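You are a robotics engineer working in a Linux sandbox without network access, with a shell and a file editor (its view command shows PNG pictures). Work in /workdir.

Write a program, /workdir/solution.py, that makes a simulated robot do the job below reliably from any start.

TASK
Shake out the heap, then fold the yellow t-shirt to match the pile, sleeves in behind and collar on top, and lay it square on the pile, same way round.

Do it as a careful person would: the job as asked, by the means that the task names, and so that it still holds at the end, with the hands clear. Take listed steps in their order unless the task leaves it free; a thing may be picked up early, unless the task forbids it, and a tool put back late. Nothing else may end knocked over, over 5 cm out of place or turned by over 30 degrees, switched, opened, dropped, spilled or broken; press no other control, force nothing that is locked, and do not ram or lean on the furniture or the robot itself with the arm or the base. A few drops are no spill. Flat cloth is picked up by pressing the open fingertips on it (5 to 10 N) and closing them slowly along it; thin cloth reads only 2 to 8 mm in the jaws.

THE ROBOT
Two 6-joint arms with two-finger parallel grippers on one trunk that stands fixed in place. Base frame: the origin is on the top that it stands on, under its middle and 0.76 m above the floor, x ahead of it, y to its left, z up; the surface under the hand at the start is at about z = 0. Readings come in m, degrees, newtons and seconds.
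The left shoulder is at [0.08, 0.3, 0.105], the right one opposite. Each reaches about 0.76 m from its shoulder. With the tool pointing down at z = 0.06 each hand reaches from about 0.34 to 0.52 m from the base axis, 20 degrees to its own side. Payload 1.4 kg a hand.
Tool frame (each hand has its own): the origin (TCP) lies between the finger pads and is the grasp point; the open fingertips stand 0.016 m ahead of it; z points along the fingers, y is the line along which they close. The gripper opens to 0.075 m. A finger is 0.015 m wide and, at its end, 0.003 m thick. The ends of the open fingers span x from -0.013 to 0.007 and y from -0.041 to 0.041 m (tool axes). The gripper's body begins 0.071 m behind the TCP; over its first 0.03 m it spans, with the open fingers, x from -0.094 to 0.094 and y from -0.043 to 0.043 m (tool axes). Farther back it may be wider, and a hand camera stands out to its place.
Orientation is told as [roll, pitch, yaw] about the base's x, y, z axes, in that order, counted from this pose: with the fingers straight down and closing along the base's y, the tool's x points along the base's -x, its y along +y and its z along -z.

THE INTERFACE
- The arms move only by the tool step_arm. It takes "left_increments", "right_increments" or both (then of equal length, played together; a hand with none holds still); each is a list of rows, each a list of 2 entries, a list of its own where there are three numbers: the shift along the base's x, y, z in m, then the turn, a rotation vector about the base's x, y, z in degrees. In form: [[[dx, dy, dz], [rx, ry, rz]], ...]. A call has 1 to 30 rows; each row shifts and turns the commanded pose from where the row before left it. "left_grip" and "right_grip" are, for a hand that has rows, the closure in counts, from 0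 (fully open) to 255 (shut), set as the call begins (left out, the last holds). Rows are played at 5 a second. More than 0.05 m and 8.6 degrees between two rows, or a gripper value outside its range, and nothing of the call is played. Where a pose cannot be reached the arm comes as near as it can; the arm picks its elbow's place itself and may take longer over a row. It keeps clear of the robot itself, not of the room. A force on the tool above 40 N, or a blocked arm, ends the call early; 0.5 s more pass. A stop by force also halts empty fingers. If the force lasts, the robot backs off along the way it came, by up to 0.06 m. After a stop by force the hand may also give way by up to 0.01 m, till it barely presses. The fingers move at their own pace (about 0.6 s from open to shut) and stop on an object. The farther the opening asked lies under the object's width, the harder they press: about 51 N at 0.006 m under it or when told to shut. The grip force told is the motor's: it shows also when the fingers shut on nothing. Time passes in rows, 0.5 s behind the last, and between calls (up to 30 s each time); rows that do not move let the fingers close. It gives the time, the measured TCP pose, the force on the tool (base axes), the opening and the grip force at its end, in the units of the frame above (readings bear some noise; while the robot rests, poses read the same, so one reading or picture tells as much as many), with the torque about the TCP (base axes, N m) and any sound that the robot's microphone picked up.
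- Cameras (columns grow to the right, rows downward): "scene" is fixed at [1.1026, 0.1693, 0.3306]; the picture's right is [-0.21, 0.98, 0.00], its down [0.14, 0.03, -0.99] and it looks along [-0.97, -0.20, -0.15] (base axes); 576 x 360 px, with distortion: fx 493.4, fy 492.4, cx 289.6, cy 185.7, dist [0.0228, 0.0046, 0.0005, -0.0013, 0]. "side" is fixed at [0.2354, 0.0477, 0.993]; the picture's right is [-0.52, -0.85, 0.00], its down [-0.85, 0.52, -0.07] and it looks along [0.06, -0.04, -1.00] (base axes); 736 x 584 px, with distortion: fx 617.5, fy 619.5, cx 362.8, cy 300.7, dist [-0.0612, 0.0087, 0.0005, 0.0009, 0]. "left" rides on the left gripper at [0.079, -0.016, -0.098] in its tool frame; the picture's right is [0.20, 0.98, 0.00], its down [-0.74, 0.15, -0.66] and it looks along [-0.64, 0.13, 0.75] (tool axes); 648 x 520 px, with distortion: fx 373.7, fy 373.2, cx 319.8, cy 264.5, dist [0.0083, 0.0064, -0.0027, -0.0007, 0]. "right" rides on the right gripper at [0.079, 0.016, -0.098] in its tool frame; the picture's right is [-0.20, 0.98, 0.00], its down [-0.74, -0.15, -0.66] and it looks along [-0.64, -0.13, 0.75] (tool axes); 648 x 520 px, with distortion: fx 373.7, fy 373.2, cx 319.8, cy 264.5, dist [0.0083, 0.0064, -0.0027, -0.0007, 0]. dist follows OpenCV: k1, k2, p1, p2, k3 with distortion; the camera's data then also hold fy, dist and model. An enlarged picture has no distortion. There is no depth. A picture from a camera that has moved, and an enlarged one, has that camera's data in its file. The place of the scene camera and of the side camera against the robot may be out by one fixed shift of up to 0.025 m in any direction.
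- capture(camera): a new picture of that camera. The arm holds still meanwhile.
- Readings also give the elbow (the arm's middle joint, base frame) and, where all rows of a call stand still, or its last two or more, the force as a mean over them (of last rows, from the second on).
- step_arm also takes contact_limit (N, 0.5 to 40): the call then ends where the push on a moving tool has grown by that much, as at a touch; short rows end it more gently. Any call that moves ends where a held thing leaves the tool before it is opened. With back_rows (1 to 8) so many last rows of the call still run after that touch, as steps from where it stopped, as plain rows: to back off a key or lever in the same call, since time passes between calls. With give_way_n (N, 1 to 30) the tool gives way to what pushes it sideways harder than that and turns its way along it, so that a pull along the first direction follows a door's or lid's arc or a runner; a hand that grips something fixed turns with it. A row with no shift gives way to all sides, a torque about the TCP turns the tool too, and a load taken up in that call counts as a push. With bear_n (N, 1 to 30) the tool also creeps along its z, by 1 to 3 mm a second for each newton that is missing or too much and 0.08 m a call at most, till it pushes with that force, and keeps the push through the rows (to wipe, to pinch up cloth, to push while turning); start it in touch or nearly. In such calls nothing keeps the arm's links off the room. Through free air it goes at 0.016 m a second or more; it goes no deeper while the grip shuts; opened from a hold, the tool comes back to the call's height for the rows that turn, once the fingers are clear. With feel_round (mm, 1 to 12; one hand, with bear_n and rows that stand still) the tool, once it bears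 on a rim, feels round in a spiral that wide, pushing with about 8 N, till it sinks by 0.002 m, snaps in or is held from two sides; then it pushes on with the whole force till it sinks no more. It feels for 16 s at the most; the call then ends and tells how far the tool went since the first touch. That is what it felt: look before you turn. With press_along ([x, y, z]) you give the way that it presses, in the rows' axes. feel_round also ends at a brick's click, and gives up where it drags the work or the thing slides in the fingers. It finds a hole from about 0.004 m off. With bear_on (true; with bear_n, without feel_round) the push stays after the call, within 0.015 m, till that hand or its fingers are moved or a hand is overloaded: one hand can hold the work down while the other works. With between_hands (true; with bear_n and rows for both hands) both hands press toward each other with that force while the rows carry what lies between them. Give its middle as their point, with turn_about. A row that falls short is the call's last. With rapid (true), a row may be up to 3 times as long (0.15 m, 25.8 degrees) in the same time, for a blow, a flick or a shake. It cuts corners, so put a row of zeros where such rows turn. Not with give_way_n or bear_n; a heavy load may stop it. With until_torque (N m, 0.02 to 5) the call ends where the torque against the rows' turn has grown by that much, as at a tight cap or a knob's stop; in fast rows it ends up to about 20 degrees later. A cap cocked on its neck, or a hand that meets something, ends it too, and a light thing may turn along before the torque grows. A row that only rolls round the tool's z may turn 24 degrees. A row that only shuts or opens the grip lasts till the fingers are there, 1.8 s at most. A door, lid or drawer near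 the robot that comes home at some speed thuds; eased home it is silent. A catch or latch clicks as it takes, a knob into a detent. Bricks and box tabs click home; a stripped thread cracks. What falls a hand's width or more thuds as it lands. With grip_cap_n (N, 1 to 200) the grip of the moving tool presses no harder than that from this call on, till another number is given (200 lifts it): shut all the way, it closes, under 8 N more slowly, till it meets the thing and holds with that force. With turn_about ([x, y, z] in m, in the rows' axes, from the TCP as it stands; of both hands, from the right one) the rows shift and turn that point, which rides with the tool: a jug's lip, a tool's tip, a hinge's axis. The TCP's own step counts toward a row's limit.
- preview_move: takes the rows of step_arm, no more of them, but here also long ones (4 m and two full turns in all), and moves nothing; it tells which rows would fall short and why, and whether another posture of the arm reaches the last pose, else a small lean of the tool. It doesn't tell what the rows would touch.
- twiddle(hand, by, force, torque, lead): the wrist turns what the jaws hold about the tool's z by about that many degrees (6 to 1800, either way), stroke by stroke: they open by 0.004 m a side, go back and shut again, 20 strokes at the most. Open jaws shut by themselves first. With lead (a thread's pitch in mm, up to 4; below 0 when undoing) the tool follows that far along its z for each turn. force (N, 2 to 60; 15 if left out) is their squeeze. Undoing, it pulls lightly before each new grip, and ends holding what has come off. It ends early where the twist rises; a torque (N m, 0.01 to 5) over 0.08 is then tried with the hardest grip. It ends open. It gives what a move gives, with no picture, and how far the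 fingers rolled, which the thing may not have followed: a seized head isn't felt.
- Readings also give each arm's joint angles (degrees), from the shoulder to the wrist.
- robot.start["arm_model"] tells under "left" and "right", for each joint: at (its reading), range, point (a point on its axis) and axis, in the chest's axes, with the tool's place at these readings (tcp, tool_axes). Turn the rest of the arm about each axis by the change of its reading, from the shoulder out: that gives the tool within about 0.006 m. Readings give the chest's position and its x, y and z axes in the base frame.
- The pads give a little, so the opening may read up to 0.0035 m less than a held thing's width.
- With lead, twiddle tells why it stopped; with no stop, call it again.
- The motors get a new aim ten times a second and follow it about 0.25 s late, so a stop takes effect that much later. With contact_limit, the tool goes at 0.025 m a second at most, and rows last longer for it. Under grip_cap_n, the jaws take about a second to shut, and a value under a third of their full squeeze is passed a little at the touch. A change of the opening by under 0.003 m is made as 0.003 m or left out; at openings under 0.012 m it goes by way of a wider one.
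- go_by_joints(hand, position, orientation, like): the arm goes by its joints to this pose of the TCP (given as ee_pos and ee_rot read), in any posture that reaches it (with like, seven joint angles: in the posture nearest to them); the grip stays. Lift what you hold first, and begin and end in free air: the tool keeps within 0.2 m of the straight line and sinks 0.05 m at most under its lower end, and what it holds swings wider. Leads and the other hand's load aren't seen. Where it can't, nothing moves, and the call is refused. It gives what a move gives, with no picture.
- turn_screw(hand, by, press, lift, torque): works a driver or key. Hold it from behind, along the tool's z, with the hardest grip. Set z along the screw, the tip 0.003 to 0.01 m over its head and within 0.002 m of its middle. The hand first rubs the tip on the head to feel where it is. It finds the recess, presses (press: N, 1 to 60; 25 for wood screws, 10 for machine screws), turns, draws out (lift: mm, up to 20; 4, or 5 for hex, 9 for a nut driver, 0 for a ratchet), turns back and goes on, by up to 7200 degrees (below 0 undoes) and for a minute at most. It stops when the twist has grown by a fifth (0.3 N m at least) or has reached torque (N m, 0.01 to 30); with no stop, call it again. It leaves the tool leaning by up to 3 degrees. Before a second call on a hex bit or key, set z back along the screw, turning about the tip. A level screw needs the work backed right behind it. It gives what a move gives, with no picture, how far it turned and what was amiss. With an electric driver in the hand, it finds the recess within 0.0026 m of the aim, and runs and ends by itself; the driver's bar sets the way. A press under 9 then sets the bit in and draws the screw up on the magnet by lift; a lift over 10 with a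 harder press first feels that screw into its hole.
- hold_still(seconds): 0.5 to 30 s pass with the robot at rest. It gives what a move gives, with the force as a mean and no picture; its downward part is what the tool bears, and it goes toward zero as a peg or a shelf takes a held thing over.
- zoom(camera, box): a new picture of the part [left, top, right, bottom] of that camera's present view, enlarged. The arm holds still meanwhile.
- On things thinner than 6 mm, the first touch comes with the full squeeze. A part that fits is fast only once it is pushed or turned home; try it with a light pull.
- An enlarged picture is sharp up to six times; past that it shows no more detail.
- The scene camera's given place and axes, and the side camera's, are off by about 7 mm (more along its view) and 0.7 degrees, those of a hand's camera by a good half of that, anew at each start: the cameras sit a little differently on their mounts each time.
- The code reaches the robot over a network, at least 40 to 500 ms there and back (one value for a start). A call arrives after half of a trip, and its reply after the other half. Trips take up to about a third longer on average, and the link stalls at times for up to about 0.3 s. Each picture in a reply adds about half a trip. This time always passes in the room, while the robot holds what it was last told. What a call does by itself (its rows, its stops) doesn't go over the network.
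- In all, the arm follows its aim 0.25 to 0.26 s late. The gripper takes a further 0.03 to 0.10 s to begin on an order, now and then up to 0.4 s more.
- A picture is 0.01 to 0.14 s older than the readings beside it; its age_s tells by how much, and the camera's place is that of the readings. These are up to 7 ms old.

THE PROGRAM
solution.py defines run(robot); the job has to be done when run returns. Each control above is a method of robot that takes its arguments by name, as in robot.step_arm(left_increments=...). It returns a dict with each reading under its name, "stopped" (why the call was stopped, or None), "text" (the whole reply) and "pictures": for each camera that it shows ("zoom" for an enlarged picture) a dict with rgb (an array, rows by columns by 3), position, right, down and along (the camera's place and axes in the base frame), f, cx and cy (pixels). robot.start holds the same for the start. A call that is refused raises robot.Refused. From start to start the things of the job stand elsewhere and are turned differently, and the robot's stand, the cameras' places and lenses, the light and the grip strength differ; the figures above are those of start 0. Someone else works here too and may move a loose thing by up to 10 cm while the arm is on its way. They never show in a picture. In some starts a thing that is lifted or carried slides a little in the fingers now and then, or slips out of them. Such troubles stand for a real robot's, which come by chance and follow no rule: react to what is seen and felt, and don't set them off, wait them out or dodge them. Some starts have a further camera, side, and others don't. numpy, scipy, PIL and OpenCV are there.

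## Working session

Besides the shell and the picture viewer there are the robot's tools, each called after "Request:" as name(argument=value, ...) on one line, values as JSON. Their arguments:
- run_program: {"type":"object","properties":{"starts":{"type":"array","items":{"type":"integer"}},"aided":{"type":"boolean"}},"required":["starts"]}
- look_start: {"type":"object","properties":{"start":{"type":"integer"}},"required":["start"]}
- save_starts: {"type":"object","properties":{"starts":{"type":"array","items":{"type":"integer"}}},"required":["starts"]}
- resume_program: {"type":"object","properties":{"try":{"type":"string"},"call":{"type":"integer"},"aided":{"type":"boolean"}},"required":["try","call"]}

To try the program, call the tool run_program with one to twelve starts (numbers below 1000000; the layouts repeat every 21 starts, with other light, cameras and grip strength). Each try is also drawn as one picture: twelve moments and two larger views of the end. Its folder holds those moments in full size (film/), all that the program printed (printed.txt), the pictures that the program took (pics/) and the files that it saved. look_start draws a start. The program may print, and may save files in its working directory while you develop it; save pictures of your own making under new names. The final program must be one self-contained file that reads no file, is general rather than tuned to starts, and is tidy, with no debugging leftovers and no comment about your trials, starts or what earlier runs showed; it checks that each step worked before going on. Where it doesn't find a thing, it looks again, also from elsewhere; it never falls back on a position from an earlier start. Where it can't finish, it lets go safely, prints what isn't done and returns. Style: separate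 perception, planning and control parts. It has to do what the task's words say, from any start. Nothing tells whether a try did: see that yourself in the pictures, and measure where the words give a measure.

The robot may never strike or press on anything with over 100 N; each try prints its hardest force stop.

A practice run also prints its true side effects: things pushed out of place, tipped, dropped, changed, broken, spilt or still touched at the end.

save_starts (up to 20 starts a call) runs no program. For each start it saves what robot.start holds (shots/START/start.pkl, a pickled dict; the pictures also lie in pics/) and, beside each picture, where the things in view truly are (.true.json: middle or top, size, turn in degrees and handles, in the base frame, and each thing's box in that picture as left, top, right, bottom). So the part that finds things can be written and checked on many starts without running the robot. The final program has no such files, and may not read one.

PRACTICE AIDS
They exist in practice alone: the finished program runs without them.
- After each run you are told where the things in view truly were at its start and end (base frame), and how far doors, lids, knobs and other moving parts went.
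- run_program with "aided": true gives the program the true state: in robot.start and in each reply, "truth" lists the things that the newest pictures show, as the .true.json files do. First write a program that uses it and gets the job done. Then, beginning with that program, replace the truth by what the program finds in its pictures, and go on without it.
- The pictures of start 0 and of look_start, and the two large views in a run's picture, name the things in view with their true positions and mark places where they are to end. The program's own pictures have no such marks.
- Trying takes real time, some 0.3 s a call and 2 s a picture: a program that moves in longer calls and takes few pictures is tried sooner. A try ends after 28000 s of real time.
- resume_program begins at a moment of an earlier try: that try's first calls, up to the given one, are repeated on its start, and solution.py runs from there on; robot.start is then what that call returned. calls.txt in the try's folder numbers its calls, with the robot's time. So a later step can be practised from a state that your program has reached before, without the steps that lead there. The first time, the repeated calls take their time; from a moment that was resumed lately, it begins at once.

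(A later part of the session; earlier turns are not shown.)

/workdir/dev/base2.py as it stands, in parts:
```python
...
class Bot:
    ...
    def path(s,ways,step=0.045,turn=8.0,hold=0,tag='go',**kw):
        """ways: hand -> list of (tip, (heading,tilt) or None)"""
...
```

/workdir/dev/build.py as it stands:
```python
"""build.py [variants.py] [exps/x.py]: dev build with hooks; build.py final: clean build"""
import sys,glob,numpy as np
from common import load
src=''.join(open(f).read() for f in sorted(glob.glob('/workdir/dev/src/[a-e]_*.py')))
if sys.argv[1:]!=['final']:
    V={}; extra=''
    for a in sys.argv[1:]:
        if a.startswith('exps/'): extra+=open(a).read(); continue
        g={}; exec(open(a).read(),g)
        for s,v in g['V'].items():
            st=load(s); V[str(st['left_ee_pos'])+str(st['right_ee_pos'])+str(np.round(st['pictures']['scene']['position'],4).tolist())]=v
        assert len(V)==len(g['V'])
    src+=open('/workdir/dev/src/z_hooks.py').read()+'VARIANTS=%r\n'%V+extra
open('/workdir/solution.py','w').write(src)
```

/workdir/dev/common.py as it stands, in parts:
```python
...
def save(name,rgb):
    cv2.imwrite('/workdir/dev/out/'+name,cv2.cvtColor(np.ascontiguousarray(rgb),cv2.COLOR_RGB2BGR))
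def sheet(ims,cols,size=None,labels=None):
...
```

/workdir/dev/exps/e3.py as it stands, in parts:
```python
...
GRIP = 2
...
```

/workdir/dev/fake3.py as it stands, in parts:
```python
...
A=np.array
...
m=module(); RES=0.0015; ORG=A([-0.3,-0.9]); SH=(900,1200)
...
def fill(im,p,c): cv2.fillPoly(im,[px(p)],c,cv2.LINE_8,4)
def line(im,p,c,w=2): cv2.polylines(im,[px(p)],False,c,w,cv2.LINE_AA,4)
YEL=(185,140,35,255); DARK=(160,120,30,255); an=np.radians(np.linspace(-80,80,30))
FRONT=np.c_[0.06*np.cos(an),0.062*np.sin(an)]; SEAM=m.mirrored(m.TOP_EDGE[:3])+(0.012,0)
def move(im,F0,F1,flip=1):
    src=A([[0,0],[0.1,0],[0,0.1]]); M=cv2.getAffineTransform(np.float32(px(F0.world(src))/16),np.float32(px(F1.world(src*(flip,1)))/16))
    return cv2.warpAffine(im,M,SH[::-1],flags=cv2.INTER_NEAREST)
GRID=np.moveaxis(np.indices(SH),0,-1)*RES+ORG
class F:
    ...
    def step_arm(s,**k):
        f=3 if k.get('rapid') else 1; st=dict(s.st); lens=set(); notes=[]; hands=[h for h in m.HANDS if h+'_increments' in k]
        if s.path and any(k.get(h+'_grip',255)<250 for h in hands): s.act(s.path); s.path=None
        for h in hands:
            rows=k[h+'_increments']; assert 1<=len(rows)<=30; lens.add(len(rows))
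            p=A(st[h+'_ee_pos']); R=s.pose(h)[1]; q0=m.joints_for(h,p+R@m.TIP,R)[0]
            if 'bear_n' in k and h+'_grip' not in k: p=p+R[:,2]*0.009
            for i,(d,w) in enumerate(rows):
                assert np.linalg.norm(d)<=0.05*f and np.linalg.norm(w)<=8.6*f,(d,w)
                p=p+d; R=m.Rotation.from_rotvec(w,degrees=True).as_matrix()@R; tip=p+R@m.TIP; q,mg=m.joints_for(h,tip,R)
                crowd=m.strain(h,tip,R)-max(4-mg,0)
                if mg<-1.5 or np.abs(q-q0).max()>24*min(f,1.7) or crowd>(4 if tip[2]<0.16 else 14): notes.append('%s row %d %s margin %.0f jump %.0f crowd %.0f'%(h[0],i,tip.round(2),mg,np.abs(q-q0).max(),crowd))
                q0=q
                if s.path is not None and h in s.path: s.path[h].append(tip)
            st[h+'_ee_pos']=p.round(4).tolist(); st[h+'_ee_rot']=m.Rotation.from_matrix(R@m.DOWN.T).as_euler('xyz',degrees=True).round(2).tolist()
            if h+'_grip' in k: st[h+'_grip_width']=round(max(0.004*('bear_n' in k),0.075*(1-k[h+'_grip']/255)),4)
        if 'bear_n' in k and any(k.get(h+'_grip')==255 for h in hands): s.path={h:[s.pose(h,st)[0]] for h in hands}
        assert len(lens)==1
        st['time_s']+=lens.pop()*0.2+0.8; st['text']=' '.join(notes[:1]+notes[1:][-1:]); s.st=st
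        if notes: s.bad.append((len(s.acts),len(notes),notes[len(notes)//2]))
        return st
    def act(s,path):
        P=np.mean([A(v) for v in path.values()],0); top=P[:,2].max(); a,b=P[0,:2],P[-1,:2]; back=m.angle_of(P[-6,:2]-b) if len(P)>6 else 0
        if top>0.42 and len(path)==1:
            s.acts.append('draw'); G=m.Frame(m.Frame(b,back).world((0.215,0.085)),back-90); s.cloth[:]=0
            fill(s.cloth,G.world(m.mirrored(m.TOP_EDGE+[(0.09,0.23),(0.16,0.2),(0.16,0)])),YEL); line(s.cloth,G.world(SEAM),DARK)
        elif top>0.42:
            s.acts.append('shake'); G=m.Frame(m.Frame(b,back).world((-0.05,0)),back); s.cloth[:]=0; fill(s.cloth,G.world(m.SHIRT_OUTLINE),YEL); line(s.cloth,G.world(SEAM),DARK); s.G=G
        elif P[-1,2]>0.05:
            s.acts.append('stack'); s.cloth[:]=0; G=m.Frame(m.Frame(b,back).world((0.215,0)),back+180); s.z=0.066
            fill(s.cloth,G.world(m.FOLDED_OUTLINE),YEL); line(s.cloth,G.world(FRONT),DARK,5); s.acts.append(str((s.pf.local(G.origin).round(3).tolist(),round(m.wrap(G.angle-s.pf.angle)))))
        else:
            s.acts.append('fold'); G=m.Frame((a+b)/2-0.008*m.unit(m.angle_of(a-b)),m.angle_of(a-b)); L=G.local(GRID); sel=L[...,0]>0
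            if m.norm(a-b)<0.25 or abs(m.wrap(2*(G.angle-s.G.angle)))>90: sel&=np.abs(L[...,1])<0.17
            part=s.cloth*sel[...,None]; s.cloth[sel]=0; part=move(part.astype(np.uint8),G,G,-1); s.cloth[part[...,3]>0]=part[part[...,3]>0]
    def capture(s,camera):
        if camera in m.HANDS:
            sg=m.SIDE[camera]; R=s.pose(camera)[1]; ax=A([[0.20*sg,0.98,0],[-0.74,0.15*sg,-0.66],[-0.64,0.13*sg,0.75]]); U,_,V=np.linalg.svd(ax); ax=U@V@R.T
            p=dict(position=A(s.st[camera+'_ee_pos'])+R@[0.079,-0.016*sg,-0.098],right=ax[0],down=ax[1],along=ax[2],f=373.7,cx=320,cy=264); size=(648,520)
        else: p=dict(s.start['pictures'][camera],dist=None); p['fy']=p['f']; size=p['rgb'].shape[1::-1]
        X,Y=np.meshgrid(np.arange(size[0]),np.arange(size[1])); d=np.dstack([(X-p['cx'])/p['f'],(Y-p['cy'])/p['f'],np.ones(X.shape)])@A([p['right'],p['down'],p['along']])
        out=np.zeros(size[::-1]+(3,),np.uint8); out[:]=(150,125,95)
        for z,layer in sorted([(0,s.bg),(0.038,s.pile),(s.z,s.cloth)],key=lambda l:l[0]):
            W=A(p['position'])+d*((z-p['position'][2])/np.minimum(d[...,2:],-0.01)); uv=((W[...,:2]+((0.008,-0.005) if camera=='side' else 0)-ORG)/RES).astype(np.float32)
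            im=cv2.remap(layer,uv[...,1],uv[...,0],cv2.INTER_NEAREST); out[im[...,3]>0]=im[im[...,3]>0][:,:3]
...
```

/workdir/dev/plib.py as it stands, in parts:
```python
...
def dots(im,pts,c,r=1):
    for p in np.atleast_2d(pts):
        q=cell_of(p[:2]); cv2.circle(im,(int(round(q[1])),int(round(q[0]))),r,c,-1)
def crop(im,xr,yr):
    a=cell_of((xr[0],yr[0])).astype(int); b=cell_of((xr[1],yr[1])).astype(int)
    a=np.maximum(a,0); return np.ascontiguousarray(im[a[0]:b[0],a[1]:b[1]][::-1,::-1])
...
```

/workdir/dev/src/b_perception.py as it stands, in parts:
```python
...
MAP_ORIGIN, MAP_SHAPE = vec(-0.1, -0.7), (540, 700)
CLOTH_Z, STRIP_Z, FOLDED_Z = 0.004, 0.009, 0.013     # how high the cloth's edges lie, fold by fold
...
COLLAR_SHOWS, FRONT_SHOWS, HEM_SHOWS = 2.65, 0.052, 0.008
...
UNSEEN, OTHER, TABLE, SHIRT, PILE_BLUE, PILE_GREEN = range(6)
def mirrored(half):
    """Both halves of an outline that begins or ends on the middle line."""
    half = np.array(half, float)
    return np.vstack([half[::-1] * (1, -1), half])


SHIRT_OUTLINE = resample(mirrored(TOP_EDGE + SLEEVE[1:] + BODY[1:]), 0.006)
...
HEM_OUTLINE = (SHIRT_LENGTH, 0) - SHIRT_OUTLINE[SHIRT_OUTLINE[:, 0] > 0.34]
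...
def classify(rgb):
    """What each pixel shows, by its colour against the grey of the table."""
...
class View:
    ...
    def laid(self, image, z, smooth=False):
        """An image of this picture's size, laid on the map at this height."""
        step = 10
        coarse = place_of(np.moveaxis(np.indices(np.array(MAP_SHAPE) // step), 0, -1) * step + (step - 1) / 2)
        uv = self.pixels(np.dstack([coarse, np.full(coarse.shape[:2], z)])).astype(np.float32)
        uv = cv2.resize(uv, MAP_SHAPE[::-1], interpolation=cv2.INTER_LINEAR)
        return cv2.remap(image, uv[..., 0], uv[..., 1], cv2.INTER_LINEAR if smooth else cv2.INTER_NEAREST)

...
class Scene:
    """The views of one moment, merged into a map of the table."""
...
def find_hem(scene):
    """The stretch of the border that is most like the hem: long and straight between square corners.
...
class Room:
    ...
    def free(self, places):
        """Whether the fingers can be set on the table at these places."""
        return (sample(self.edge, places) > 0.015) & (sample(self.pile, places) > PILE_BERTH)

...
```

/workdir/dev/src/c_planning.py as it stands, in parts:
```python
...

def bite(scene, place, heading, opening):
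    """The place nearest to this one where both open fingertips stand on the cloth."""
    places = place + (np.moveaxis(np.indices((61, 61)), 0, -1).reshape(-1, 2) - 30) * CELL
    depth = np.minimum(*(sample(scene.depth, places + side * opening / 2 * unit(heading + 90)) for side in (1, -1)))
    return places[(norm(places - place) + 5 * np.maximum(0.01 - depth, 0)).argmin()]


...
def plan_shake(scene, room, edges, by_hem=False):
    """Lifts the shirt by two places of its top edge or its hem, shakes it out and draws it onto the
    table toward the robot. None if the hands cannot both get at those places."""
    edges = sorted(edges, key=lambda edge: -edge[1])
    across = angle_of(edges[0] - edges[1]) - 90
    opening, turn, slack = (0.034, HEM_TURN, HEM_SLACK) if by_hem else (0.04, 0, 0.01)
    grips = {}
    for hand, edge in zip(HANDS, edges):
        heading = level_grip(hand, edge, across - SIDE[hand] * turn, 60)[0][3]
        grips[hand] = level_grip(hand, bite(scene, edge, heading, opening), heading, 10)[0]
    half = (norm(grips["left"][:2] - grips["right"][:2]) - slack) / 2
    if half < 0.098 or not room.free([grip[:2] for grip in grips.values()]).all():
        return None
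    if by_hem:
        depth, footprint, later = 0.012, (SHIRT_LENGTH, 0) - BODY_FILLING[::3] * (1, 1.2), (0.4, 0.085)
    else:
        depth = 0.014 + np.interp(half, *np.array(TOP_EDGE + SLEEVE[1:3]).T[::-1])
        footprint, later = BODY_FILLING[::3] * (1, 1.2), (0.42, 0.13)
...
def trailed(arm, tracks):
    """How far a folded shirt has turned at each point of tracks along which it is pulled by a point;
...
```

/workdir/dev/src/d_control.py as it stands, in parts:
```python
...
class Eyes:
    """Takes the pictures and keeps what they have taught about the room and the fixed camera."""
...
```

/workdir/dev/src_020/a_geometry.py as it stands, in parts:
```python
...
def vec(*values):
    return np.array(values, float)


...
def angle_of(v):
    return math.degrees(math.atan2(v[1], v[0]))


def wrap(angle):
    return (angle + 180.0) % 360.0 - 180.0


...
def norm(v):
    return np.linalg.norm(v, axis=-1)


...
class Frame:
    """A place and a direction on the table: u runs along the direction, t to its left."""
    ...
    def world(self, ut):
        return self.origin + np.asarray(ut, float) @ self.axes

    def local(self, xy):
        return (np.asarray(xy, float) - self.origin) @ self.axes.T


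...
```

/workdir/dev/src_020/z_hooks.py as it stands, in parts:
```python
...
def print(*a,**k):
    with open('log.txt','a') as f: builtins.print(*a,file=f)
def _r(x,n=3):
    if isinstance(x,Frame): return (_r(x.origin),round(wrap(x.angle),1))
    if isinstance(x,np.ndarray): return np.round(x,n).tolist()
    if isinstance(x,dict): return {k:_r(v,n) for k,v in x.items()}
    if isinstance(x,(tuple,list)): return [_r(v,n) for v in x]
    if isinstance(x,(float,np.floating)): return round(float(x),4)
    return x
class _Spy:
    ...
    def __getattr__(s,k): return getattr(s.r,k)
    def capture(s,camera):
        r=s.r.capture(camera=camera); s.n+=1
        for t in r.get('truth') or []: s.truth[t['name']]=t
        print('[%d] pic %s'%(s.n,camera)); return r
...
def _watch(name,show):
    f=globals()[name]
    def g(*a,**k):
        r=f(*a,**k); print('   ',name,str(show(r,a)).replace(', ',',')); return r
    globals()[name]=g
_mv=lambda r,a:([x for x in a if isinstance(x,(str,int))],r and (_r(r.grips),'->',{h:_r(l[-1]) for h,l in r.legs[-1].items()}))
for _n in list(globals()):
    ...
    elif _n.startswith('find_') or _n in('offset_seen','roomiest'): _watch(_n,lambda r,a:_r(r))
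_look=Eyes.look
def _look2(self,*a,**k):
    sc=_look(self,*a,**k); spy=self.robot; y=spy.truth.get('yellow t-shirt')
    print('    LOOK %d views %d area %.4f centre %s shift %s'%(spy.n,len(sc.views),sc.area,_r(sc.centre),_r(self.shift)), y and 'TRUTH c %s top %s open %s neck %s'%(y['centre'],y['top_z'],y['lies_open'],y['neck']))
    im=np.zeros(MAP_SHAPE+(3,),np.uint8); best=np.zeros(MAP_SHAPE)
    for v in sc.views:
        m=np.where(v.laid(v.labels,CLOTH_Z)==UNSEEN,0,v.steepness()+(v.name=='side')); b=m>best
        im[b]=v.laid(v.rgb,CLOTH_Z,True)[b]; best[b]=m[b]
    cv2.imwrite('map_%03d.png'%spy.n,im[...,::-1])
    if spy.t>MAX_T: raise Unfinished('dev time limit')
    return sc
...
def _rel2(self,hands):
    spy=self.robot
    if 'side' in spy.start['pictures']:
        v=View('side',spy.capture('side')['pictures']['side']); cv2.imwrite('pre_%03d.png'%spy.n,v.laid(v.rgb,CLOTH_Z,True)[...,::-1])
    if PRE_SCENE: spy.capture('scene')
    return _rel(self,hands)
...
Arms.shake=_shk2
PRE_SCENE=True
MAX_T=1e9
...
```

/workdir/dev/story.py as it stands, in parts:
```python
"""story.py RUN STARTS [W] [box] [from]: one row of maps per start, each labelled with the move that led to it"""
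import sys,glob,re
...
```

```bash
        places = [bite(scene, frame.world((u, side * line)), heading, 0.034) for u, line in zip(ends, lines)]
        if not room.free(places).all():
            continue
        options, outward = [], side * frame.axes[1]
        for hands in (HANDS, HANDS[::-1]):
            legs = {}
            for hand, place in zip(hands, places):
                grip = level_grip(hand, place, heading, 15)[0]
                legs[hand] = [grip, raised(grip, 0.025)] + [
                    pointing(place + t * outward, z, angle_of(-outward), lean, heading)
                    for t, z, lean in ((-0.125, TUCK_LIFT, 10), (-0.1, 0.68 * TUCK_LIFT, 20),
                                       (onward - 0.045, 0.05, 20), (onward, 0.014, 20))]
            options.append((0, legs))
        paths = best_paths(options, 0.03, room)
        if paths:
            return Move(paths, 0.034, False, True, STRIP_Z), frame.origin + onward * outward
    return None


def plan_halving(scene, room, laid):
    """Takes the strip at both ends of the crease, lifts it and lays the collar's half on the other."""
    frame = laid.frame
    edges = sorted((frame.world((CREASE, side * extent(scene.points, frame, side, [CREASE])[0])) for side in (1, -1)),
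                   key=lambda edge: -edge[1])
    across = angle_of(edges[0] - edges[1]) - 90
    places = [bite(scene, edge, across + 90, 0.04) for edge in edges]
    if not room.free(places).all():
        return None
    legs = {}
    for hand, place in zip(HANDS, places):
        heading = across - 90 * SIDE[hand]
        grip, taut = way(place, 0.003, heading, 30), place + HALF_SLACK / 2 * unit(heading)
        legs[hand] = [grip, raised(grip, 0.025)] + [
            way(taut + u * frame.axes[0], z, heading, 30, lean * math.sin(math.radians(frame.angle + 180 - heading)))
            for u, z, lean in ((-HALF_BACK, HALF_LIFT, 0), (0.035 - HALF_BACK, 0.7 * HALF_LIFT, 10),
                               (HALF_TRAVEL - 0.065, 0.06, 20), (HALF_TRAVEL, 0.02, 20))]
    paths = best_paths([(0, legs)], 0.03, room)
    return paths and Move(paths, 0.04, False, True, FOLDED_Z)


def trailed(arm, tracks):
    """How far a folded shirt has turned at each point of tracks along which it is pulled by a point;
    arm leads from its middle to that point. Also how far it was pushed rather than pulled."""
    steps, angle = np.diff(tracks, axis=-2), math.atan2(arm[1], arm[0])
    turns, pushed = [np.zeros(len(tracks))], 0
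    for dx, dy in np.moveaxis(steps, 0, -1):
        c, s = np.cos(angle + turns[-1]), np.sin(angle + turns[-1])
        turns.append(turns[-1] + norm(arm) * (c * dy - s * dx) / (TRAIL ** 2 + norm(arm) ** 2))
        pushed = pushed + np.maximum(0.25 * np.hypot(dx, dy) - c * dx - s * dy, 0)
    return np.degrees(np.stack(turns, -1)), pushed


def best_track(room, package, goal, hand, place):
    """The curve along which a hand best pulls the folded shirt by a place toward the goal: its cost,
    its points and the shirt's turn at each."""
    corners = np.array(list(itertools.product((-0.11, 0.11), (-0.09, 0.09))))
    arms = package.world(corners) - place
    end = goal.world(package.local(place))
    s = np.linspace(0, 1, 21)[:, None]
    blend = np.hstack([3 * s * (1 - s) ** 2, 3 * s ** 2 * (1 - s), s ** 3])

    def judged(controls):
        tracks = place + blend @ controls
        turns, pushed = trailed(place - package.origin, tracks)
        outline = tracks[:, :, None] + arms @ np.swapaxes(about(2, turns)[..., :2, :2], -1, -2)
        cost = (norm(outline[:, -1] - goal.world(corners)).mean(1) / 0.004 + pushed / 0.004
                + 6 * norm(np.diff(tracks, axis=1)).sum(1) + 3 * awkward(hand, tracks).max(1)
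                + np.maximum(-sample(room.edge, outline) / 0.02, 0).max((1, 2)) ** 2
                + sum(np.maximum(0.1 - norm(outline - foot), 0).max((1, 2)) / 0.01 for foot in (*BASE.values(), POST)))
        return cost, tracks, turns

    chance = np.random.default_rng(0)
    mean = np.outer((1 / 3, 2 / 3, 1), end - place).ravel()
    cover = np.diag(np.repeat((0.5, 0.5, 0.1), 2) ** 2) * (0.05 + norm(end - place)) ** 2
    for _ in range(14):
        controls = chance.multivariate_normal(mean, cover, 400)
        cost, tracks, turns = judged(controls.reshape(-1, 3, 2))
        elite = controls[cost.argsort()[:30]]
        mean, cover = elite.mean(0), 0.8 * np.cov(elite.T) + 0.3 * cover
    return cost.min(), tracks[cost.argmin()], turns[cost.argmin()]


def plan_drag(scene, room, package, pile):
    """Pulls the folded shirt by a corner onto the pile, or further into place on it."""
    frame, on_pile = package.frame, scene.z > PILE_TOP
    goal = Frame(pile.world((FOLDED_LENGTH / 2, 0)), pile.angle)
    floor, options = PILE_TOP * on_pile, []
    for end, side in itertools.product((1, -1), repeat=2):
        corner = vec(end * (package.length / 2 - (0.02 if end > 0 else 0.05)), side * (package.width / 2 - 0.02))
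        inward = angle_of(frame.origin - frame.world(corner))
        places = bite(scene, frame.world(corner), inward + 90, 0.04) + np.arange(0, 0.04, 0.005)[:, None] * unit(inward)
        if on_pile:
            borne = (np.abs(goal.local(places - 0.02 * unit(inward))) < (0.1, 0.078)).all(1)
        else:
            borne = room.free(places)
        if not borne.any():
            continue
        place = places[borne.argmax()]
        for hand in HANDS:
            if awkward(hand, np.array([place, goal.world(frame.local(place))])).max() > 4:
                continue
            cost, track, turns = best_track(room, frame, goal, hand, place)
            gone = np.r_[0, np.cumsum(norm(np.diff(track, axis=0)))]
            lift = PILE_TOP + 0.035 if on_pile else DRAG_LIFT
            heights = np.minimum.reduce([floor + 0.03 + 1.5 * gone, PILE_TOP + 0.02 + 0.7 * (gone[-1] - gone), gone * 0 + lift])
            keep = np.unique(np.searchsorted(gone, np.linspace(0, gone[-1], math.ceil(gone[-1] / 0.027) + 1)[1:] - 1e-9))
            for turn in (90, -90):
                grip, strained = level_grip(hand, place, inward + turn, 30, floor + 0.006)
                leg = [grip, raised(grip, 0.02)] + [
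                    pointing(track[k], heights[k], inward + turns[k], DRAG_LEAN * min(gone[k] / 0.08, 1), grip[3] + turns[k]) for k in keep]
                options.append((cost + (end < 0) + borne.argmax() / 2 + strained / 50, {hand: leg}))
    paths = best_paths(options, 0.04, room, 20)
    return paths and Move(paths, 0.04, False, False, PILE_TOP + FOLDED_Z)
EOF
python3 - <<'EOF'
p='/workdir/dev/src/b_perception.py'; s=open(p).read()
s=s.replace('''    def hazard(self, places):''','''    def cramped(self, places):
        """How badly the pile or the table's edge is in the way of fingers at these places."""
        return ((np.maximum(PILE_BERTH + 0.015 - sample(self.pile, places), 0) / 0.01) ** 2
                + (np.clip(0.03 - sample(self.edge, places), 0, 0.1) / 0.015) ** 2)

    def hazard(self, places):''')
open(p,'w').write(s)
p='/workdir/dev/src/d_control.py'; s=open(p).read()
s=s.replace('''HOVER, PINCH_FORCE, EMPTY = 0.05, 6, 0.0008''','''PINCH_FORCE, EMPTY = 6, 0.0008''').replace('''        self.waypoint = {}
''','')
a,b=s.index('    def hover('),s.index('class Eyes:')
s=s[:a]+'''    def arrived(self, poses, within):
        return all(norm(self.pose(hand).tip - pose.tip) < within for hand, pose in poses.items())

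    def hover(self, paths, opening):
        """Brings the open fingers over the paths' grips; False if they do not get there."""
        goals = {hand: [leant(hand, *pose_of(w)) for w in path[:GRIP]] for hand, path in paths.items()}
        over = {hand: poses[-1] for hand, poses in goals.items()}
        self.travel(goals, opening)
        if not self.arrived(over, 0.03):
            self.play({hand: [pose] for hand, pose in over.items()})
        return self.arrived(over, 0.03)

    def pinch(self, grips):
        """Presses the fingertips on the cloth and closes them along it; False if a hand is empty then."""
        near = {hand: pose_of(raised(grip, 0.014)) for hand, grip in grips.items()}
        for _ in range(2):
            self.play({hand: [pose] for hand, pose in near.items()})
            if all(norm((self.pose(hand).tip - pose.tip)[:2]) < 0.005 for hand, pose in near.items()):
                break
        press = dict(bear_n=PINCH_FORCE, press_along=[0, 0, -1])
        self.step({hand: [STILL] * 4 for hand in grips}, **press)
        self.step({hand: [STILL] * 3 for hand in grips}, 0.0, **press)
        return self.holding(grips)

    def carry(self, paths):
        """Carries the cloth through waypoints for as long as either hand has it; False if a hand
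        loses it or does not arrive."""
        paths = {hand: [leant(hand, *pose_of(w)) for w in path] for hand, path in paths.items()}
        for _ in range(3):
            self.play(paths)
            if self.arrived({hand: path[-1] for hand, path in paths.items()}, 0.02):
                return self.holding(paths)
            if not any(self.holding([hand]) for hand in paths):
                break
            gaps = sum(norm([pose.tip for pose in path] - self.pose(hand).tip) for hand, path in paths.items())
            paths = {hand: path[gaps.argmin():] for hand, path in paths.items()}
        return False

    def shake(self, hands):
        stroke = vec(*STROKE)
        rows = [[stroke.tolist(), [0, 0, 0]], STILL, [(-stroke).tolist(), [0, 0, 0]], STILL] * 2
        return self.step({hand: rows for hand in hands}, rapid=True) and self.holding(hands)

    def release(self, ways):
        """Opens the fingers a little and draws them out of the cloth. Each hand's waypoints tell the
        way, as from the first of them."""
        self.play({hand: [leant(hand, self.pose(hand).tip + w[:3] - out[0, :3], attitude(*w[3:])) for w in out[1:]]
                   for hand, out in ways.items()}, 0.026, pause=3)


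'''+s[b:]
a,b=s.index('    def look('),s.index('    def find_pile(')
s=s[:a]+'''    def look(self, z=CLOTH_Z, survey=False):
        """The table as it is now, with the hands out of the way, for cloth at this height."""
        self.arms.park()
        views = [self.view(camera) for camera in self.fixed]
        scene = Scene(views, self.shirt_place, z)
        if survey or not scene.whole():
            views = views + [self.view(hand) for hand in HANDS]
            if not survey:
                align(views, self.shirt_place, z)
            wider = Scene(views, self.shirt_place, z)
            if z < PILE_TOP:
                self.room.learn(wider)
            scene = scene if scene.whole() else wider
        if scene.shirt is None:
            raise Unfinished("the yellow t-shirt is not to be seen")
        if z < PILE_TOP:
            self.room.learn(scene)
        self.shirt_place = scene.centre
        return scene

'''+s[b:]
a=s.index('    def offset(')
s=s[:a]+'''    def offsets(self, scene, places):
        """Where each hovering hand's camera finds the cloth, from where the scene has it; None if
        the cloth there is no longer as it was."""
        found = {hand: offset_seen(scene, self.view(hand), place) for hand, place in places.items()}
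        if any(misfit > 0.006 or norm(offset) > 0.045 for offset, misfit in found.values()):
            return None
        offsets = {hand: offset for hand, (offset, _) in found.items()}
        if scene.views[0].name == "side":
            self.shift = self.shift + 0.5 * np.clip(np.mean(list(offsets.values()), 0), -0.02, 0.02)
        return offsets
'''
open(p,'w').write(s)
EOF
cat > src/e_job.py <<'EOF'


# ======================================================================================
# The job
# ======================================================================================

SPREAD_TRIES, FOLD_TRIES, DRAG_TRIES = 10, 1, 3


class Job:
    def __init__(self, robot):
        self.arms = Arms(robot)
        self.eyes = Eyes(robot, self.arms)
        self.room = self.eyes.room
        self.scene = None

    def perform(self, move):
        """Carries out a move and looks at what came of it; False if the cloth was not taken."""
        taken = self.handle(move)
        if taken:
            ends = np.mean([path[RELEASE, :2] for path in move.paths.values()], 0)
            self.eyes.shirt_place = (self.eyes.shirt_place + ends) / 2
        self.scene = self.eyes.look(move.z if taken else self.scene.z)
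        return taken

    def handle(self, move):
        arms, hands = self.arms, list(move.paths)
        if not arms.hover(move.paths, move.opening):
            return False
        offsets = self.eyes.offsets(self.scene, {hand: path[GRIP, :2] for hand, path in move.paths.items()})
        if offsets is None:
            return False
        grips = {hand: path[GRIP] + way(offsets[hand], 0, 0) for hand, path in move.paths.items()}
        if not arms.pinch(grips):
            missed = {hand: grips[hand] + way(0.008 * inward_at(self.scene, move.paths[hand][GRIP, :2]), 0, 0)
                      for hand in hands if not arms.holding([hand])}
            arms.play({hand: [pose_of(raised(grip, 0.03))] for hand, grip in missed.items()}, move.opening, pause=2)
            arms.pinch(missed)
        if not arms.holding(hands):
            arms.release({hand: path[GRIP::-1] for hand, path in move.paths.items()})
            return False
        paths = {}
        for hand, path in move.paths.items():
            sag = np.clip(arms.pose(hand).tip[2] - grips[hand][2] - 0.006, -0.005, 0.01)
            paths[hand] = path[GRIP + 1:RELEASE + 1] + move.rides * way(offsets[hand], sag, 0)
        if move.shake:
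            top = paths[hands[0]][:, 2].argmax() + 1
            if arms.carry({hand: path[:top] for hand, path in paths.items()}):
                arms.shake(hands)
            paths = {hand: path[top:] for hand, path in paths.items()}
        arms.carry(paths)
        arms.release({hand: path[RELEASE:] for hand, path in move.paths.items()})
        return True

    def spreading_moves(self, collar, history):
        """The moves that may get the shirt flatter, most promising first, each with its name."""
        scene, room = self.scene, self.room
        hem = find_hem(scene)
        collar_shows, hem_shows = collar.merit > COLLAR_SHOWS, hem.misfit < HEM_SHOWS
        upturned = collar_shows and (collar.front > FRONT_SHOWS) == (abs(wrap(collar.frame.angle)) < 90)
        if hem_shows and not upturned and history[-2:] != ["hem"] * 2:
            yield "hem", plan_shake(scene, room, hem_edges(hem), by_hem=True)
        if collar_shows and history[-2:] != ["shoulders"] * 2:
            yield "shoulders", plan_shake(scene, room, shoulder_edges(scene, collar))
        if history and history[-2:] != ["ends"] * 2 and (history[-1] == "draw" or scene.area > 0.07):
            yield "ends", plan_shake(scene, room, end_edges(scene, room))
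        yield "draw", plan_draw(scene, room, vec(-4, 5 if history[-1] == "draw" else -5) if history else vec(0, 0))

    def shake_out(self):
        """Gets the shirt flat on the table, front up."""
        history = []
        for _ in range(SPREAD_TRIES):
            collar = find_collar(self.scene)
            if history and collar.merit > COLLAR_SHOWS and collar.front > FRONT_SHOWS:
                laid = find_laid(self.scene, collar)
                if laid and laid.whole > 0.94 and laid.length > 0.39:
                    return laid
            name, move = next(((name, move) for name, move in self.spreading_moves(collar, history) if move), (None, None))
            if move is None:
                break
            if self.perform(move):
                history.append(name)
        raise Unfinished("the t-shirt would not lie flat")

    def fold(self, laid):
        """Folds the sides behind and the shirt in half; False if that goes wrong."""
        for _ in range(5):
            sides = [side for side in (1, -1) if laid.wide[side] > 0.02]
            if not sides:
                break
            plan = plan_tuck(self.scene, self.room, laid, sides)
            if plan is None:
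                return False
            self.perform(plan[0])
            collar = find_collar(self.scene, plan[1])
            laid = find_laid(self.scene, collar) if collar.merit > COLLAR_SHOWS else None
            if laid is None:
                return False
        for _ in range(2):
            move = plan_halving(self.scene, self.room, laid)
            if move is None:
                return False
            if self.perform(move):
                return True
        return False

    def stack(self):
        """Gets the folded shirt square on the pile."""
        pile = self.eyes.find_pile(self.scene)
        goal = Frame(pile.world((FOLDED_LENGTH / 2, 0)), pile.angle)
        for _ in range(DRAG_TRIES):
            package = find_package(self.scene)
            if norm(package.frame.origin - goal.origin) + 0.0025 * abs(wrap(package.frame.angle - goal.angle)) < 0.016:
                return True
            move = plan_drag(self.scene, self.room, package, pile)
            if move is None:
                return False
            self.perform(move)
        find_package(self.scene)
        return False

    def do(self):
        self.scene = self.eyes.look(survey=True)
        for _ in range(FOLD_TRIES):
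            if self.fold(self.shake_out()) and self.stack():
                return
        raise Unfinished("the t-shirt does not lie neatly on the pile")


def run(robot):
    job = Job(robot)
    try:
        job.do()
    except Unfinished as reason:
        print("Not done:", reason)
EOF
sed -n 70,200p fake3.py
```

```text
            sg=m.SIDE[camera]; R=s.pose(camera)[1]; ax=A([[0.20*sg,0.98,0],[-0.74,0.15*sg,-0.66],[-0.64,0.13*sg,0.75]]); U,_,V=np.linalg.svd(ax); ax=U@V@R.T
            p=dict(position=A(s.st[camera+'_ee_pos'])+R@[0.079,-0.016*sg,-0.098],right=ax[0],down=ax[1],along=ax[2],f=373.7,cx=320,cy=264); size=(648,520)
        else: p=dict(s.start['pictures'][camera],dist=None); p['fy']=p['f']; size=p['rgb'].shape[1::-1]
        X,Y=np.meshgrid(np.arange(size[0]),np.arange(size[1])); d=np.dstack([(X-p['cx'])/p['f'],(Y-p['cy'])/p['f'],np.ones(X.shape)])@A([p['right'],p['down'],p['along']])
        out=np.zeros(size[::-1]+(3,),np.uint8); out[:]=(150,125,95)
        for z,layer in sorted([(0,s.bg),(0.038,s.pile),(s.z,s.cloth)],key=lambda l:l[0]):
            W=A(p['position'])+d*((z-p['position'][2])/np.minimum(d[...,2:],-0.01)); uv=((W[...,:2]+((0.008,-0.005) if camera=='side' else 0)-ORG)/RES).astype(np.float32)
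            im=cv2.remap(layer,uv[...,1],uv[...,0],cv2.INTER_NEAREST); out[im[...,3]>0]=im[im[...,3]>0][:,:3]
        p['rgb']=out; return dict(s.st,pictures={camera:p})
if __name__=='__main__':
    for n in eval('['+sys.argv[1]+']'):
        d=f'/workdir/runs/fk_start{n}'; os.system(f'rm -rf {d}; mkdir -p {d}'); os.chdir(d); m=module(); f=F(n,'noside' not in sys.argv)
        for kv in sys.argv[2:]:
            if '=' in kv: setattr(m,kv.split('=')[0],eval(kv.split('=')[1])); m.VARIANTS={}
        m.run(f); log=open('log.txt').read()
        print(n,'t=%.0f'%f.st['time_s'],' '.join(f.acts),[l for l in log.split('\n') if 'Not done' in l or 'Error' in l])
        for b in f.bad[:4]: print('      ',b)
```

```bash
cd /workdir/dev; python3 - <<'EOF'
p='src/z_hooks.py'; s=open(p).read()
a,b=s.index('_mv=lambda'),s.index('_look=Eyes.look')
s=s[:a]+'''def _mv(name):
    f=globals()[name]
    def g(*a,**k):
        t=_time.process_time(); r=f(*a,**k); m=r if r is None or isinstance(r,Move) else r[0]
        print(('    MOVE' if m else '    none'),name[5:]+('-hem' if k.get('by_hem') else ''),'  cpu %.1f'%(_time.process_time()-t),m and str({h[0]:_r(p[[GRIP,RELEASE]],2) for h,p in m.paths.items()}).replace(', ',','))
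        return r
    globals()[name]=g
for _n in list(globals()):
    if _n.startswith("plan_"): _mv(_n)
    elif _n.startswith('find_') and _n!='find_folded' or _n in('offset_seen','roomiest'): _watch(_n,lambda r,a:_r(r))
_watch('suited',lambda r,a:(list(r[0]),_r(r[1])))
_watch('best_track',lambda r,a:(a[3],_r(a[4]),_r(r[0]),_r(r[2][-1])))
'''+s[b:]
s=s.replace("v.laid(v.labels,CLOTH_Z)","v.laid(v.labels,sc.z)").replace("im[b]=v.laid(v.rgb,CLOTH_Z,True)[b]","im[b]=v.laid(v.rgb,sc.z,True)[b]")
s=s.replace("""    cv2.imwrite('map_%03d.png'%spy.n,im[...,::-1])""","""    cv2.imwrite('map_%03d.png'%spy.n,im[...,::-1]); np.savez_compressed('lab_%03d.npz'%spy.n,labels=sc.labels,z=sc.z,room=self.room.labels)""")
s=s.replace("""y and 'TRUTH c %s top %s open %s neck %s'%(y['centre'],y['top_z'],y['lies_open'],y['neck']))""","""y and 'TRUTH c %s top %s open %s neck %s own %s'%(y['centre'],y['top_z'],y['lies_open'],y['neck'],y['own_corners']))""")
s=s.replace("""    if 'side' in spy.start['pictures']:
        v=View""","""    if PRE_SIDE and 'side' in spy.start['pictures']:
        v=View""").replace("PRE_SCENE=True","PRE_SCENE=True; PRE_SIDE=False")
open(p,'w').write(s)
p='story.py'; s=open(p).read()
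s=s.replace("m=re.match(r'\\s+MOVE (.*)',l)","m=re.match(r'\\s+MOVE (\\S*)',l)")
open(p,'w').write(s)
p='fake3.py'; s=open(p).read()
a,b=s.index('    def act('),s.index('    def capture(')
s=s[:a]+'''    def act(s,path):
        P=np.mean([A(v) for v in path.values()],0); top=P[:,2].max(); a,b=P[0,:2],P[-1,:2]; back=m.angle_of(P[-6,:2]-b) if len(P)>6 else 0
        span=m.norm(path['left'][0]-path['right'][0]) if len(path)==2 else 0
        def package(G):
            s.G=G; s.cloth[:]=0; fill(s.cloth,G.world(m.FOLDED_OUTLINE),YEL); line(s.cloth,G.world(FRONT),DARK,5); line(s.cloth,G.world(SEAM),DARK)
        if top>0.42 and len(path)==1:
            s.acts.append('draw'); s.G=G=m.Frame(m.Frame(b,back).world((0.215,0.085)),back-90); s.cloth[:]=0
            fill(s.cloth,G.world(m.mirrored(m.TOP_EDGE+[(0.09,0.23),(0.16,0.2),(0.16,0)])),YEL); line(s.cloth,G.world(SEAM),DARK)
        elif top>0.42:
            hem=m.norm(a-s.G.origin)>0.3; s.acts.append('hem' if hem else 'shake'); s.cloth[:]=0
            s.G=G=m.Frame(m.Frame(b,back).world((0.425,0)),back+180) if hem else m.Frame(m.Frame(b,back).world((-0.05,0)),back)
            O=m.SHIRT_OUTLINE.copy(); O[:,1]=O[:,1].clip(-0.19,0.19); O[:,0]=O[:,0].clip(0,0.435 if hem else 1)
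            fill(s.cloth,G.world(O),YEL); line(s.cloth,G.world(SEAM),DARK); s.acts.append(str((G.origin.round(2).tolist(),round(m.wrap(G.angle)))))
            if hem: line(s.cloth,G.world(FRONT),(140,105,25,255),5)
        elif span>0.25:
            s.acts.append('tuck'); t=s.G.local(a)[1]; s.cloth[s.G.local(GRID)[...,1]*np.sign(t)>abs(t)+0.006]=0
            G=m.Frame(s.G.origin+b-a,s.G.angle); s.cloth=move(s.cloth,s.G,G); s.G=G
        elif span:
            s.acts.append('halve'); package(m.Frame(s.G.origin+b-a,s.G.angle)); s.z=0.013
        else:
            c=s.G.world((0.1115,0)); turn=m.trailed(a-c,P[None,:,:2])[0][0,-1]*1.05; G=m.Frame((0,0),s.G.angle+turn); package(m.Frame(b-G.world(s.G.local(a)),G.angle)); s.z=0.055
            s.acts.append('drag'+str((s.G.local(a*0+b).round(2).tolist(),round(turn),(s.pf.local(s.G.world((0.1115,0)))-(0.1115,0)).round(3).tolist(),round(m.wrap(s.G.angle-s.pf.angle)))))
'''+s[b:]
s=s.replace("p=p+R[:,2]*0.009","p=p-A([0,0,0.009])")
open(p,'w').write(s)
EOF
python3 build.py; time python3 fake3.py 2,0; grep -vE "^\[" ../runs/fk_start0/log.txt | cut -c1-230 | head -70
```

```text
2 t=138 draw shake ([0.13, 0.0], 0) hem ([0.59, 0.0], -180) tuck tuck halve drag([0.19, -0.06], -12, [0.001, 0.003], -2) []
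       (0, 1, 'r row 24 [0.3  0.16 0.47] margin 31 jump 27 crowd 0')
       (6, 1, 'l row 8 [ 0.53 -0.04  0.14] margin 37 jump 27 crowd 0')
0 t=192 draw shake ([0.11, 0.04], -18) shake ([0.1, 0.02], -18) hem ([0.56, -0.09], 165) tuck tuck halve drag([0.05, 0.07], -119, [0.0, -0.02], 0) drag([0.19, 0.06], 6, [0.007, -0.01], 6) drag([0.19, 0.06], -1, [0.007, -0.01], 5) ['Not done: the t-shirt does not lie neatly on the pile']
       (7, 1, 'r row 8 [ 0.52 -0.05  0.14] margin 32 jump 27 crowd 0')
variant {} /workdir/runs/fk_start0
    LOOK 4 views 1 area 0.0250 centre [0.301, 0.022] shift [0.0, 0.0] None
    find_collar [([0.248,-0.037],64.6),0.8552,0.0]
    find_hem [([0.235,0.065],-77.1),0.0158]
    roomiest ([0.36,-0.165],102.0)
    suited (['right'],0.5507)
    MOVE draw   cpu 1.0 {'r': [[0.21,0.03,0.0,15.66,15.88,0.01],[0.36,-0.16,0.02,102.0,0.0,-0.0]]}
    offset_seen [[0.008,-0.004],0.0007]
    LOOK 15 views 1 area 0.0556 centre [0.32, 0.05] shift [0.004, -0.002] None
    find_collar [([0.23,0.032],12.1),3.27,0.0]
    find_hem [([0.398,0.009],-168.0),0.0071]
    roomiest ([0.15,0.03],-18.0)
    suited (['left','right'],0.1849)
    MOVE shake-hem   cpu 2.5 {'l': [[0.35,0.16,0.0,11.87,3.39,-0.01],[0.21,0.16,0.01,-17.54,-9.91,-2.3]],'r': [[0.4,-0.12,0.0,12.03,3.06,-0.05],[0.12,-0.11,0.01,-18.0,-15.0,-0.0]]}
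    offset_seen [[0.004,0.0],0.0007]
    offset_seen [[0.004,-0.002],0.0007]
    LOOK 29 views 1 area 0.1463 centre [0.329, -0.026] shift [0.006, -0.002] None
    find_collar [([0.115,0.043],-17.8),3.1105,0.0]
    find_hem [([0.54,-0.095],162.0),0.0006]
    none shake-hem   cpu 0.0 None
    roomiest ([0.11,0.02],-18.0)
    suited (['left','right'],0.1007)
    MOVE shake   cpu 3.4 {'l': [[0.2,0.14,0.0,-18.13,5.95,-0.02],[0.19,0.12,0.01,-18.25,-8.58,-4.44]],'r': [[0.12,-0.09,0.0,-18.27,-0.08,0.02],[0.12,-0.1,0.01,-18.14,-14.61,0.62]]}
    offset_seen [[0.002,-0.002],0.0006]
    offset_seen [[0.002,-0.002],0.0007]
    LOOK 43 views 1 area 0.1460 centre [0.32, -0.047] shift [0.007, -0.004] None
    find_collar [([0.106,0.025],-17.9),3.2267,0.0]
    find_hem [([0.531,-0.116],161.9),0.0005]
    roomiest ([0.14,0.02],-15.0)
    suited (['left','right'],0.1602)
    MOVE shake-hem   cpu 5.0 {'l': [[0.56,0.01,0.0,-18.37,32.33,-0.0],[0.18,0.14,0.01,-14.47,-11.52,-2.56]],'r': [[0.48,-0.23,0.0,-18.13,5.49,-0.0],[0.12,-0.11,0.01,-15.0,-15.0,0.0]]}
    offset_seen [[0.002,-0.002],0.0007]
    offset_seen [[0.0,-0.002],0.0009]
    LOOK 57 views 1 area 0.1415 centre [0.348, -0.035] shift [0.008, -0.005] None
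    find_collar [([0.559,-0.091],164.8),3.1656,0.1331]
    find_laid [([0.559,-0.091],165.2),0.4325,[],{1: 0.1042,-1: 0.103},{1: -0.0647,-1: -0.0706},1.0]
    suited (['left','right'],3.6567)
    suited (['right','left'],0.8475)
    MOVE tuck   cpu 4.4 {'r': [[0.49,-0.16,0.0,-15.26,19.85,0.12],[0.49,-0.17,0.01,-18.08,3.92,28.02]],'l': [[0.15,-0.06,0.0,-14.08,3.4,0.01],[0.15,-0.07,0.01,-15.18,9.74,5.28]]}
    offset_seen [[0.0,-0.002],0.0005]
    offset_seen [[0.0,0.0],0.0007]
    LOOK 68 views 1 area 0.1069 centre [0.356, -0.004] shift [0.008, -0.005] None
    find_collar [([0.557,-0.098],165.5),4.2001,0.1337]
    find_laid [([0.557,-0.098],165.7),0.4305,[1],{1: -0.0006,-1: 0.1039},{1: 0.0026,-1: -0.0701},1.0]
    suited (['left','right'],4.2004)
    suited (['right','left'],0.6329)
    MOVE tuck   cpu 4.8 {'r': [[0.53,-0.01,0.0,-13.07,36.52,0.01],[0.54,0.0,0.01,-8.57,24.75,7.85]],'l': [[0.19,0.08,0.0,-14.33,0.11,-0.0],[0.19,0.09,0.01,-14.32,0.01,-20.01]]}
    offset_seen [[-0.006,0.002],0.0008]
    offset_seen [[-0.002,-0.002],0.0006]
    LOOK 79 views 1 area 0.0721 centre [0.343, -0.036] shift [0.006, -0.005] None
    find_collar [([0.555,-0.092],164.9),4.2129,0.134]
    find_laid [([0.555,-0.093],165.0),0.4303,[1,-1],{1: 0.0009,-1: 0.0009},{1: 0.0045,-1: 0.0037},1.0]
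    suited (['left','right'],0.3888)
    MOVE halving   cpu 2.2 {'l': [[0.36,0.03,0.0,-104.4,35.89,0.09],[0.32,0.05,0.02,-105.23,33.6,21.01]],'r': [[0.33,-0.11,0.0,74.92,29.65,0.02],[0.29,-0.1,0.02,75.57,33.0,-19.56]]}
    offset_seen [[0.002,0.006],0.0007]
    offset_seen [[-0.002,-0.004],0.0007]
    LOOK 90 views 1 area 0.0375 centre [0.41, -0.052] shift [0.006, -0.005] None
    find_pile [([0.233,-0.417],46.1),1.0,0.0006,True]
    find_package [([0.411,-0.053],165.0),0.2189,0.1836,0.0008,True]
    best_track ('left',[0.318,-0.087],73.0759,14.0513)
    best_track ('right',[0.318,-0.087],63.3833,135.3013)
    best_track ('right',[0.351,0.026],23.7014,224.518)
    best_track ('left',[0.454,-0.134],27.3055,-106.4809)
    best_track ('right',[0.454,-0.134],9.983,-114.9656)
    best_track ('right',[0.487,-0.003],14.7599,-124.1317)
    suited (['right'],0.0694)
    MOVE drag   cpu 1.1 {'r': [[0.45,-0.13,0.01,25.42,8.09,-0.0],[0.24,-0.35,0.06,-89.36,-2.76,17.4]]}
    offset_seen [[0.002,0.0],0.0006]
    LOOK 102 views 3 area 0.0372 centre [0.328, -0.348] shift [0.006, -0.005] None
    find_package [([0.327,-0.349],45.8),0.2195,0.1827,0.0006,True]
real	0m44.023s
user	1m2.130s
sys	0m1.158s
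```

```bash
cd /workdir/dev; python3 - <<'EOF'
p='src/c_planning.py'; s=open(p).read()
s=s.replace('''def bite(scene, place, heading, opening):
    """The place nearest to this one where both open fingertips stand on the cloth."""''','''def bite(scene, place, heading, opening, room=None):
    """The place nearest to this one where both open fingertips stand on the cloth, and on the room's
    free table if that is given."""''')
s=s.replace('''    return places[(norm(places - place) + 5 * np.maximum(0.01 - depth, 0)).argmin()]''','''    cost = norm(places - place) + 5 * np.maximum(0.01 - depth, 0)
    return places[(cost + (~room.free(places) if room else 0)).argmin()]''')
s=s.replace("bite(scene, edge, heading, opening), heading, 10)","bite(scene, edge, heading, opening, room), heading, 10)")
open(p,'w').write(s)
p='src/e_job.py'; s=open(p).read()
s=s.replace("hem.misfit < HEM_SHOWS\n","hem.misfit < HEM_SHOWS and scene.area > 0.075\n")
open(p,'w').write(s)
EOF
cat > t12.py <<'EOF'
from plib import *
class V:
    name='side'
    def __init__(s,f): s.rgb=cv2.imread(f)[...,::-1].copy(); s.labels=classify(s.rgb); s.labels[s.rgb.sum(2)==0]=UNSEEN
    def laid(s,im,z,smooth=False): return im
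    def steepness(s): return np.ones(MAP_SHAPE)
def scene_of(f,z=0.004): return Scene([V(f)],vec(0.3,0),z)
if __name__=='__main__':
    ims=[]
    for f in sorted(glob.glob('../runs/010_*/map*.png')+glob.glob('../runs/009_*/map*.png')):
        sc=scene_of(f)
        if sc.shirt is None or sc.area<0.075: continue
        h=find_hem(sc); im=sc.views[0].rgb.copy(); dots(im,h.frame.world(HEM_OUTLINE),(255,0,0)); im=cv2.resize(crop(im,(0.05,0.7),(-0.36,0.29)),(133,133),interpolation=cv2.INTER_AREA); cv2.putText(im,'%.1f'%(h.misfit*1000),(2,14),0,0.5,(0,0,255),2); ims.append((h.misfit,im))
    ims.sort(key=lambda r:r[0]); print(len(ims)); save('m.png',sheet([i for m,i in ims if m>0.0015][:72],12))
EOF
python3 t12.py; python3 build.py; (python3 fake3.py 1,3,4,5,7,9,10,11 > out/f1.txt &  python3 fake3.py 12,13,15,16,17,18,20,8 > out/f2.txt; wait); cut -c1-330 out/f1.txt out/f2.txt
```

```text
72
1 t=175 draw shake ([0.09, 0.02], -21) hem ([0.54, -0.13], 162) tuck tuck halve drag([0.05, 0.07], -114, [-0.007, -0.003], -4) drag([0.2, 0.06], 7, [-0.004, 0.003], 3) drag([0.2, -0.06], -6, [-0.003, -0.002], -3) ['Not done: the t-shirt does not lie neatly on the pile']
       (7, 1, 'l row 10 [ 0.49 -0.02  0.2 ] margin 31 jump 25 crowd 0')
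3 t=156 draw shake ([0.08, 0.03], -15) hem ([0.56, -0.09], 165) tuck tuck halve drag([0.05, 0.07], -139, [-0.011, -0.002], -5) drag([0.19, 0.06], 4, [-0.006, 0.004], 0) []
       (0, 1, 'r row 28 [0.3  0.19 0.47] margin 31 jump 27 crowd 0')
       (5, 1, 'r row 8 [ 0.52 -0.05  0.14] margin 33 jump 24 crowd 0')
       (7, 2, 'l row 10 [0.51 0.   0.2 ] margin 34 jump 28 crowd 0')
4 t=144 draw shake ([0.14, 0.0], 0) hem ([0.6, -0.02], 177) tuck tuck halve drag([0.05, -0.07], 29, [-0.003, 0.002], 3) []
       (7, 1, 'r row 10 [ 0.52 -0.1   0.2 ] margin 26 jump 28 crowd 0')
5 t=158 draw shake ([0.14, 0.0], 0) hem ([0.59, 0.0], -180) tuck tuck halve drag([0.05, -0.07], 27, [-0.012, 0.006], 7) drag([0.18, 0.05], -9, [-0.002, 0.004], -2) []
7 t=161 draw shake ([0.09, 0.02], -15) hem ([0.56, -0.09], 165) tuck tuck halve drag([0.05, 0.07], -132, [-0.009, -0.004], -5) drag([0.19, 0.06], 5, [-0.003, 0.003], 0) []
9 t=145 draw shake ([0.14, 0.0], 0) hem ([0.59, 0.0], -180) tuck tuck halve drag([0.19, -0.06], 15, [0.001, 0.004], -3) []
       (7, 3, 'l row 10 [0.51 0.08 0.2 ] margin 29 jump 30 crowd 0')
10 t=140 draw shake ([0.14, 0.0], 0) hem ([0.59, 0.0], -180) tuck tuck halve drag([0.19, -0.06], 7, [0.002, 0.003], -3) []
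11 t=153 draw shake ([0.11, 0.0], -15) hem ([0.57, -0.07], 168) tuck tuck halve drag([0.05, 0.07], -112, [-0.004, -0.009], -3) drag([0.19, 0.06], 5, [0.001, -0.003], 3) []
       (5, 1, 'r row 8 [ 0.53 -0.03  0.14] margin 31 jump 25 crowd 0')
12 t=146 draw shake ([0.15, -0.01], -27) hem ([0.54, -0.14], 159) tuck tuck halve drag([0.05, 0.07], -86, [-0.005, -0.004], -3) []
       (0, 1, 'r row 27 [0.23 0.22 0.47] margin 32 jump 27 crowd 0')
       (5, 1, 'r row 8 [ 0.51 -0.09  0.14] margin 25 jump 25 crowd 0')
       (7, 2, 'l row 10 [ 0.49 -0.03  0.2 ] margin 33 jump 26 crowd 0')
13 t=170 draw shake ([0.09, 0.01], -21) hem ([0.54, -0.13], 162) tuck tuck halve drag([0.05, -0.07], -132, [0.007, -0.013], -11) drag([0.18, 0.05], 13, [0.007, -0.001], 2) drag([0.19, 0.05], 0, [0.009, 0.0], 2) ['Not done: the t-shirt does not lie neatly on the pile']
       (0, 1, 'r row 29 [0.22 0.23 0.47] margin 32 jump 28 crowd 0')
       (7, 1, 'l row 10 [ 0.49 -0.03  0.2 ] margin 32 jump 26 crowd 0')
15 t=134 draw shake ([0.14, -0.01], -3) hem ([0.58, -0.04], 174) tuck tuck halve drag([0.19, -0.06], -11, [0.002, 0.003], -2) []
       (0, 1, 'r row 24 [0.32 0.14 0.47] margin 30 jump 26 crowd 0')
       (7, 3, 'l row 10 [0.52 0.05 0.2 ] margin 32 jump 29 crowd 0')
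16 t=150 draw shake ([0.1, 0.01], -6) hem ([0.59, 0.0], -180) tuck tuck halve drag([0.05, 0.07], -119, [-0.007, -0.001], -4) drag([0.2, 0.06], 5, [-0.004, 0.005], 0) []
       (6, 1, 'l row 8 [ 0.53 -0.04  0.14] margin 35 jump 24 crowd 0')
17 t=141 draw shake ([0.12, 0.02], -15) hem ([0.58, -0.06], 171) tuck tuck halve drag([0.06, 0.07], -115, [-0.009, -0.0], -3) []
18 t=153 draw shake ([0.12, -0.01], -6) hem ([0.58, -0.04], 174) tuck tuck halve drag([0.06, 0.07], -142, [-0.009, -0.002], -4) drag([0.19, 0.06], 4, [-0.005, 0.004], 0) []
       (7, 1, 'l row 10 [0.52 0.05 0.2 ] margin 31 jump 27 crowd 0')
20 t=107 draw shake ([0.08, 0.0], -9) hem ([0.56, -0.08], 165) tuck tuck ['Not done: the t-shirt does not lie neatly on the pile']
8 t=139 draw shake ([0.14, 0.0], 0) hem ([0.59, 0.0], -180) tuck tuck halve drag([0.06, 0.07], -30, [-0.101, 0.119], 71) ['Not done: the t-shirt does not lie neatly on the pile']
       (0, 1, 'r row 26 [0.32 0.2  0.47] margin 32 jump 28 crowd 0')
       (7, 2, 'r row 10 [ 0.51 -0.08  0.2 ] margin 25 jump 25 crowd 0')
```

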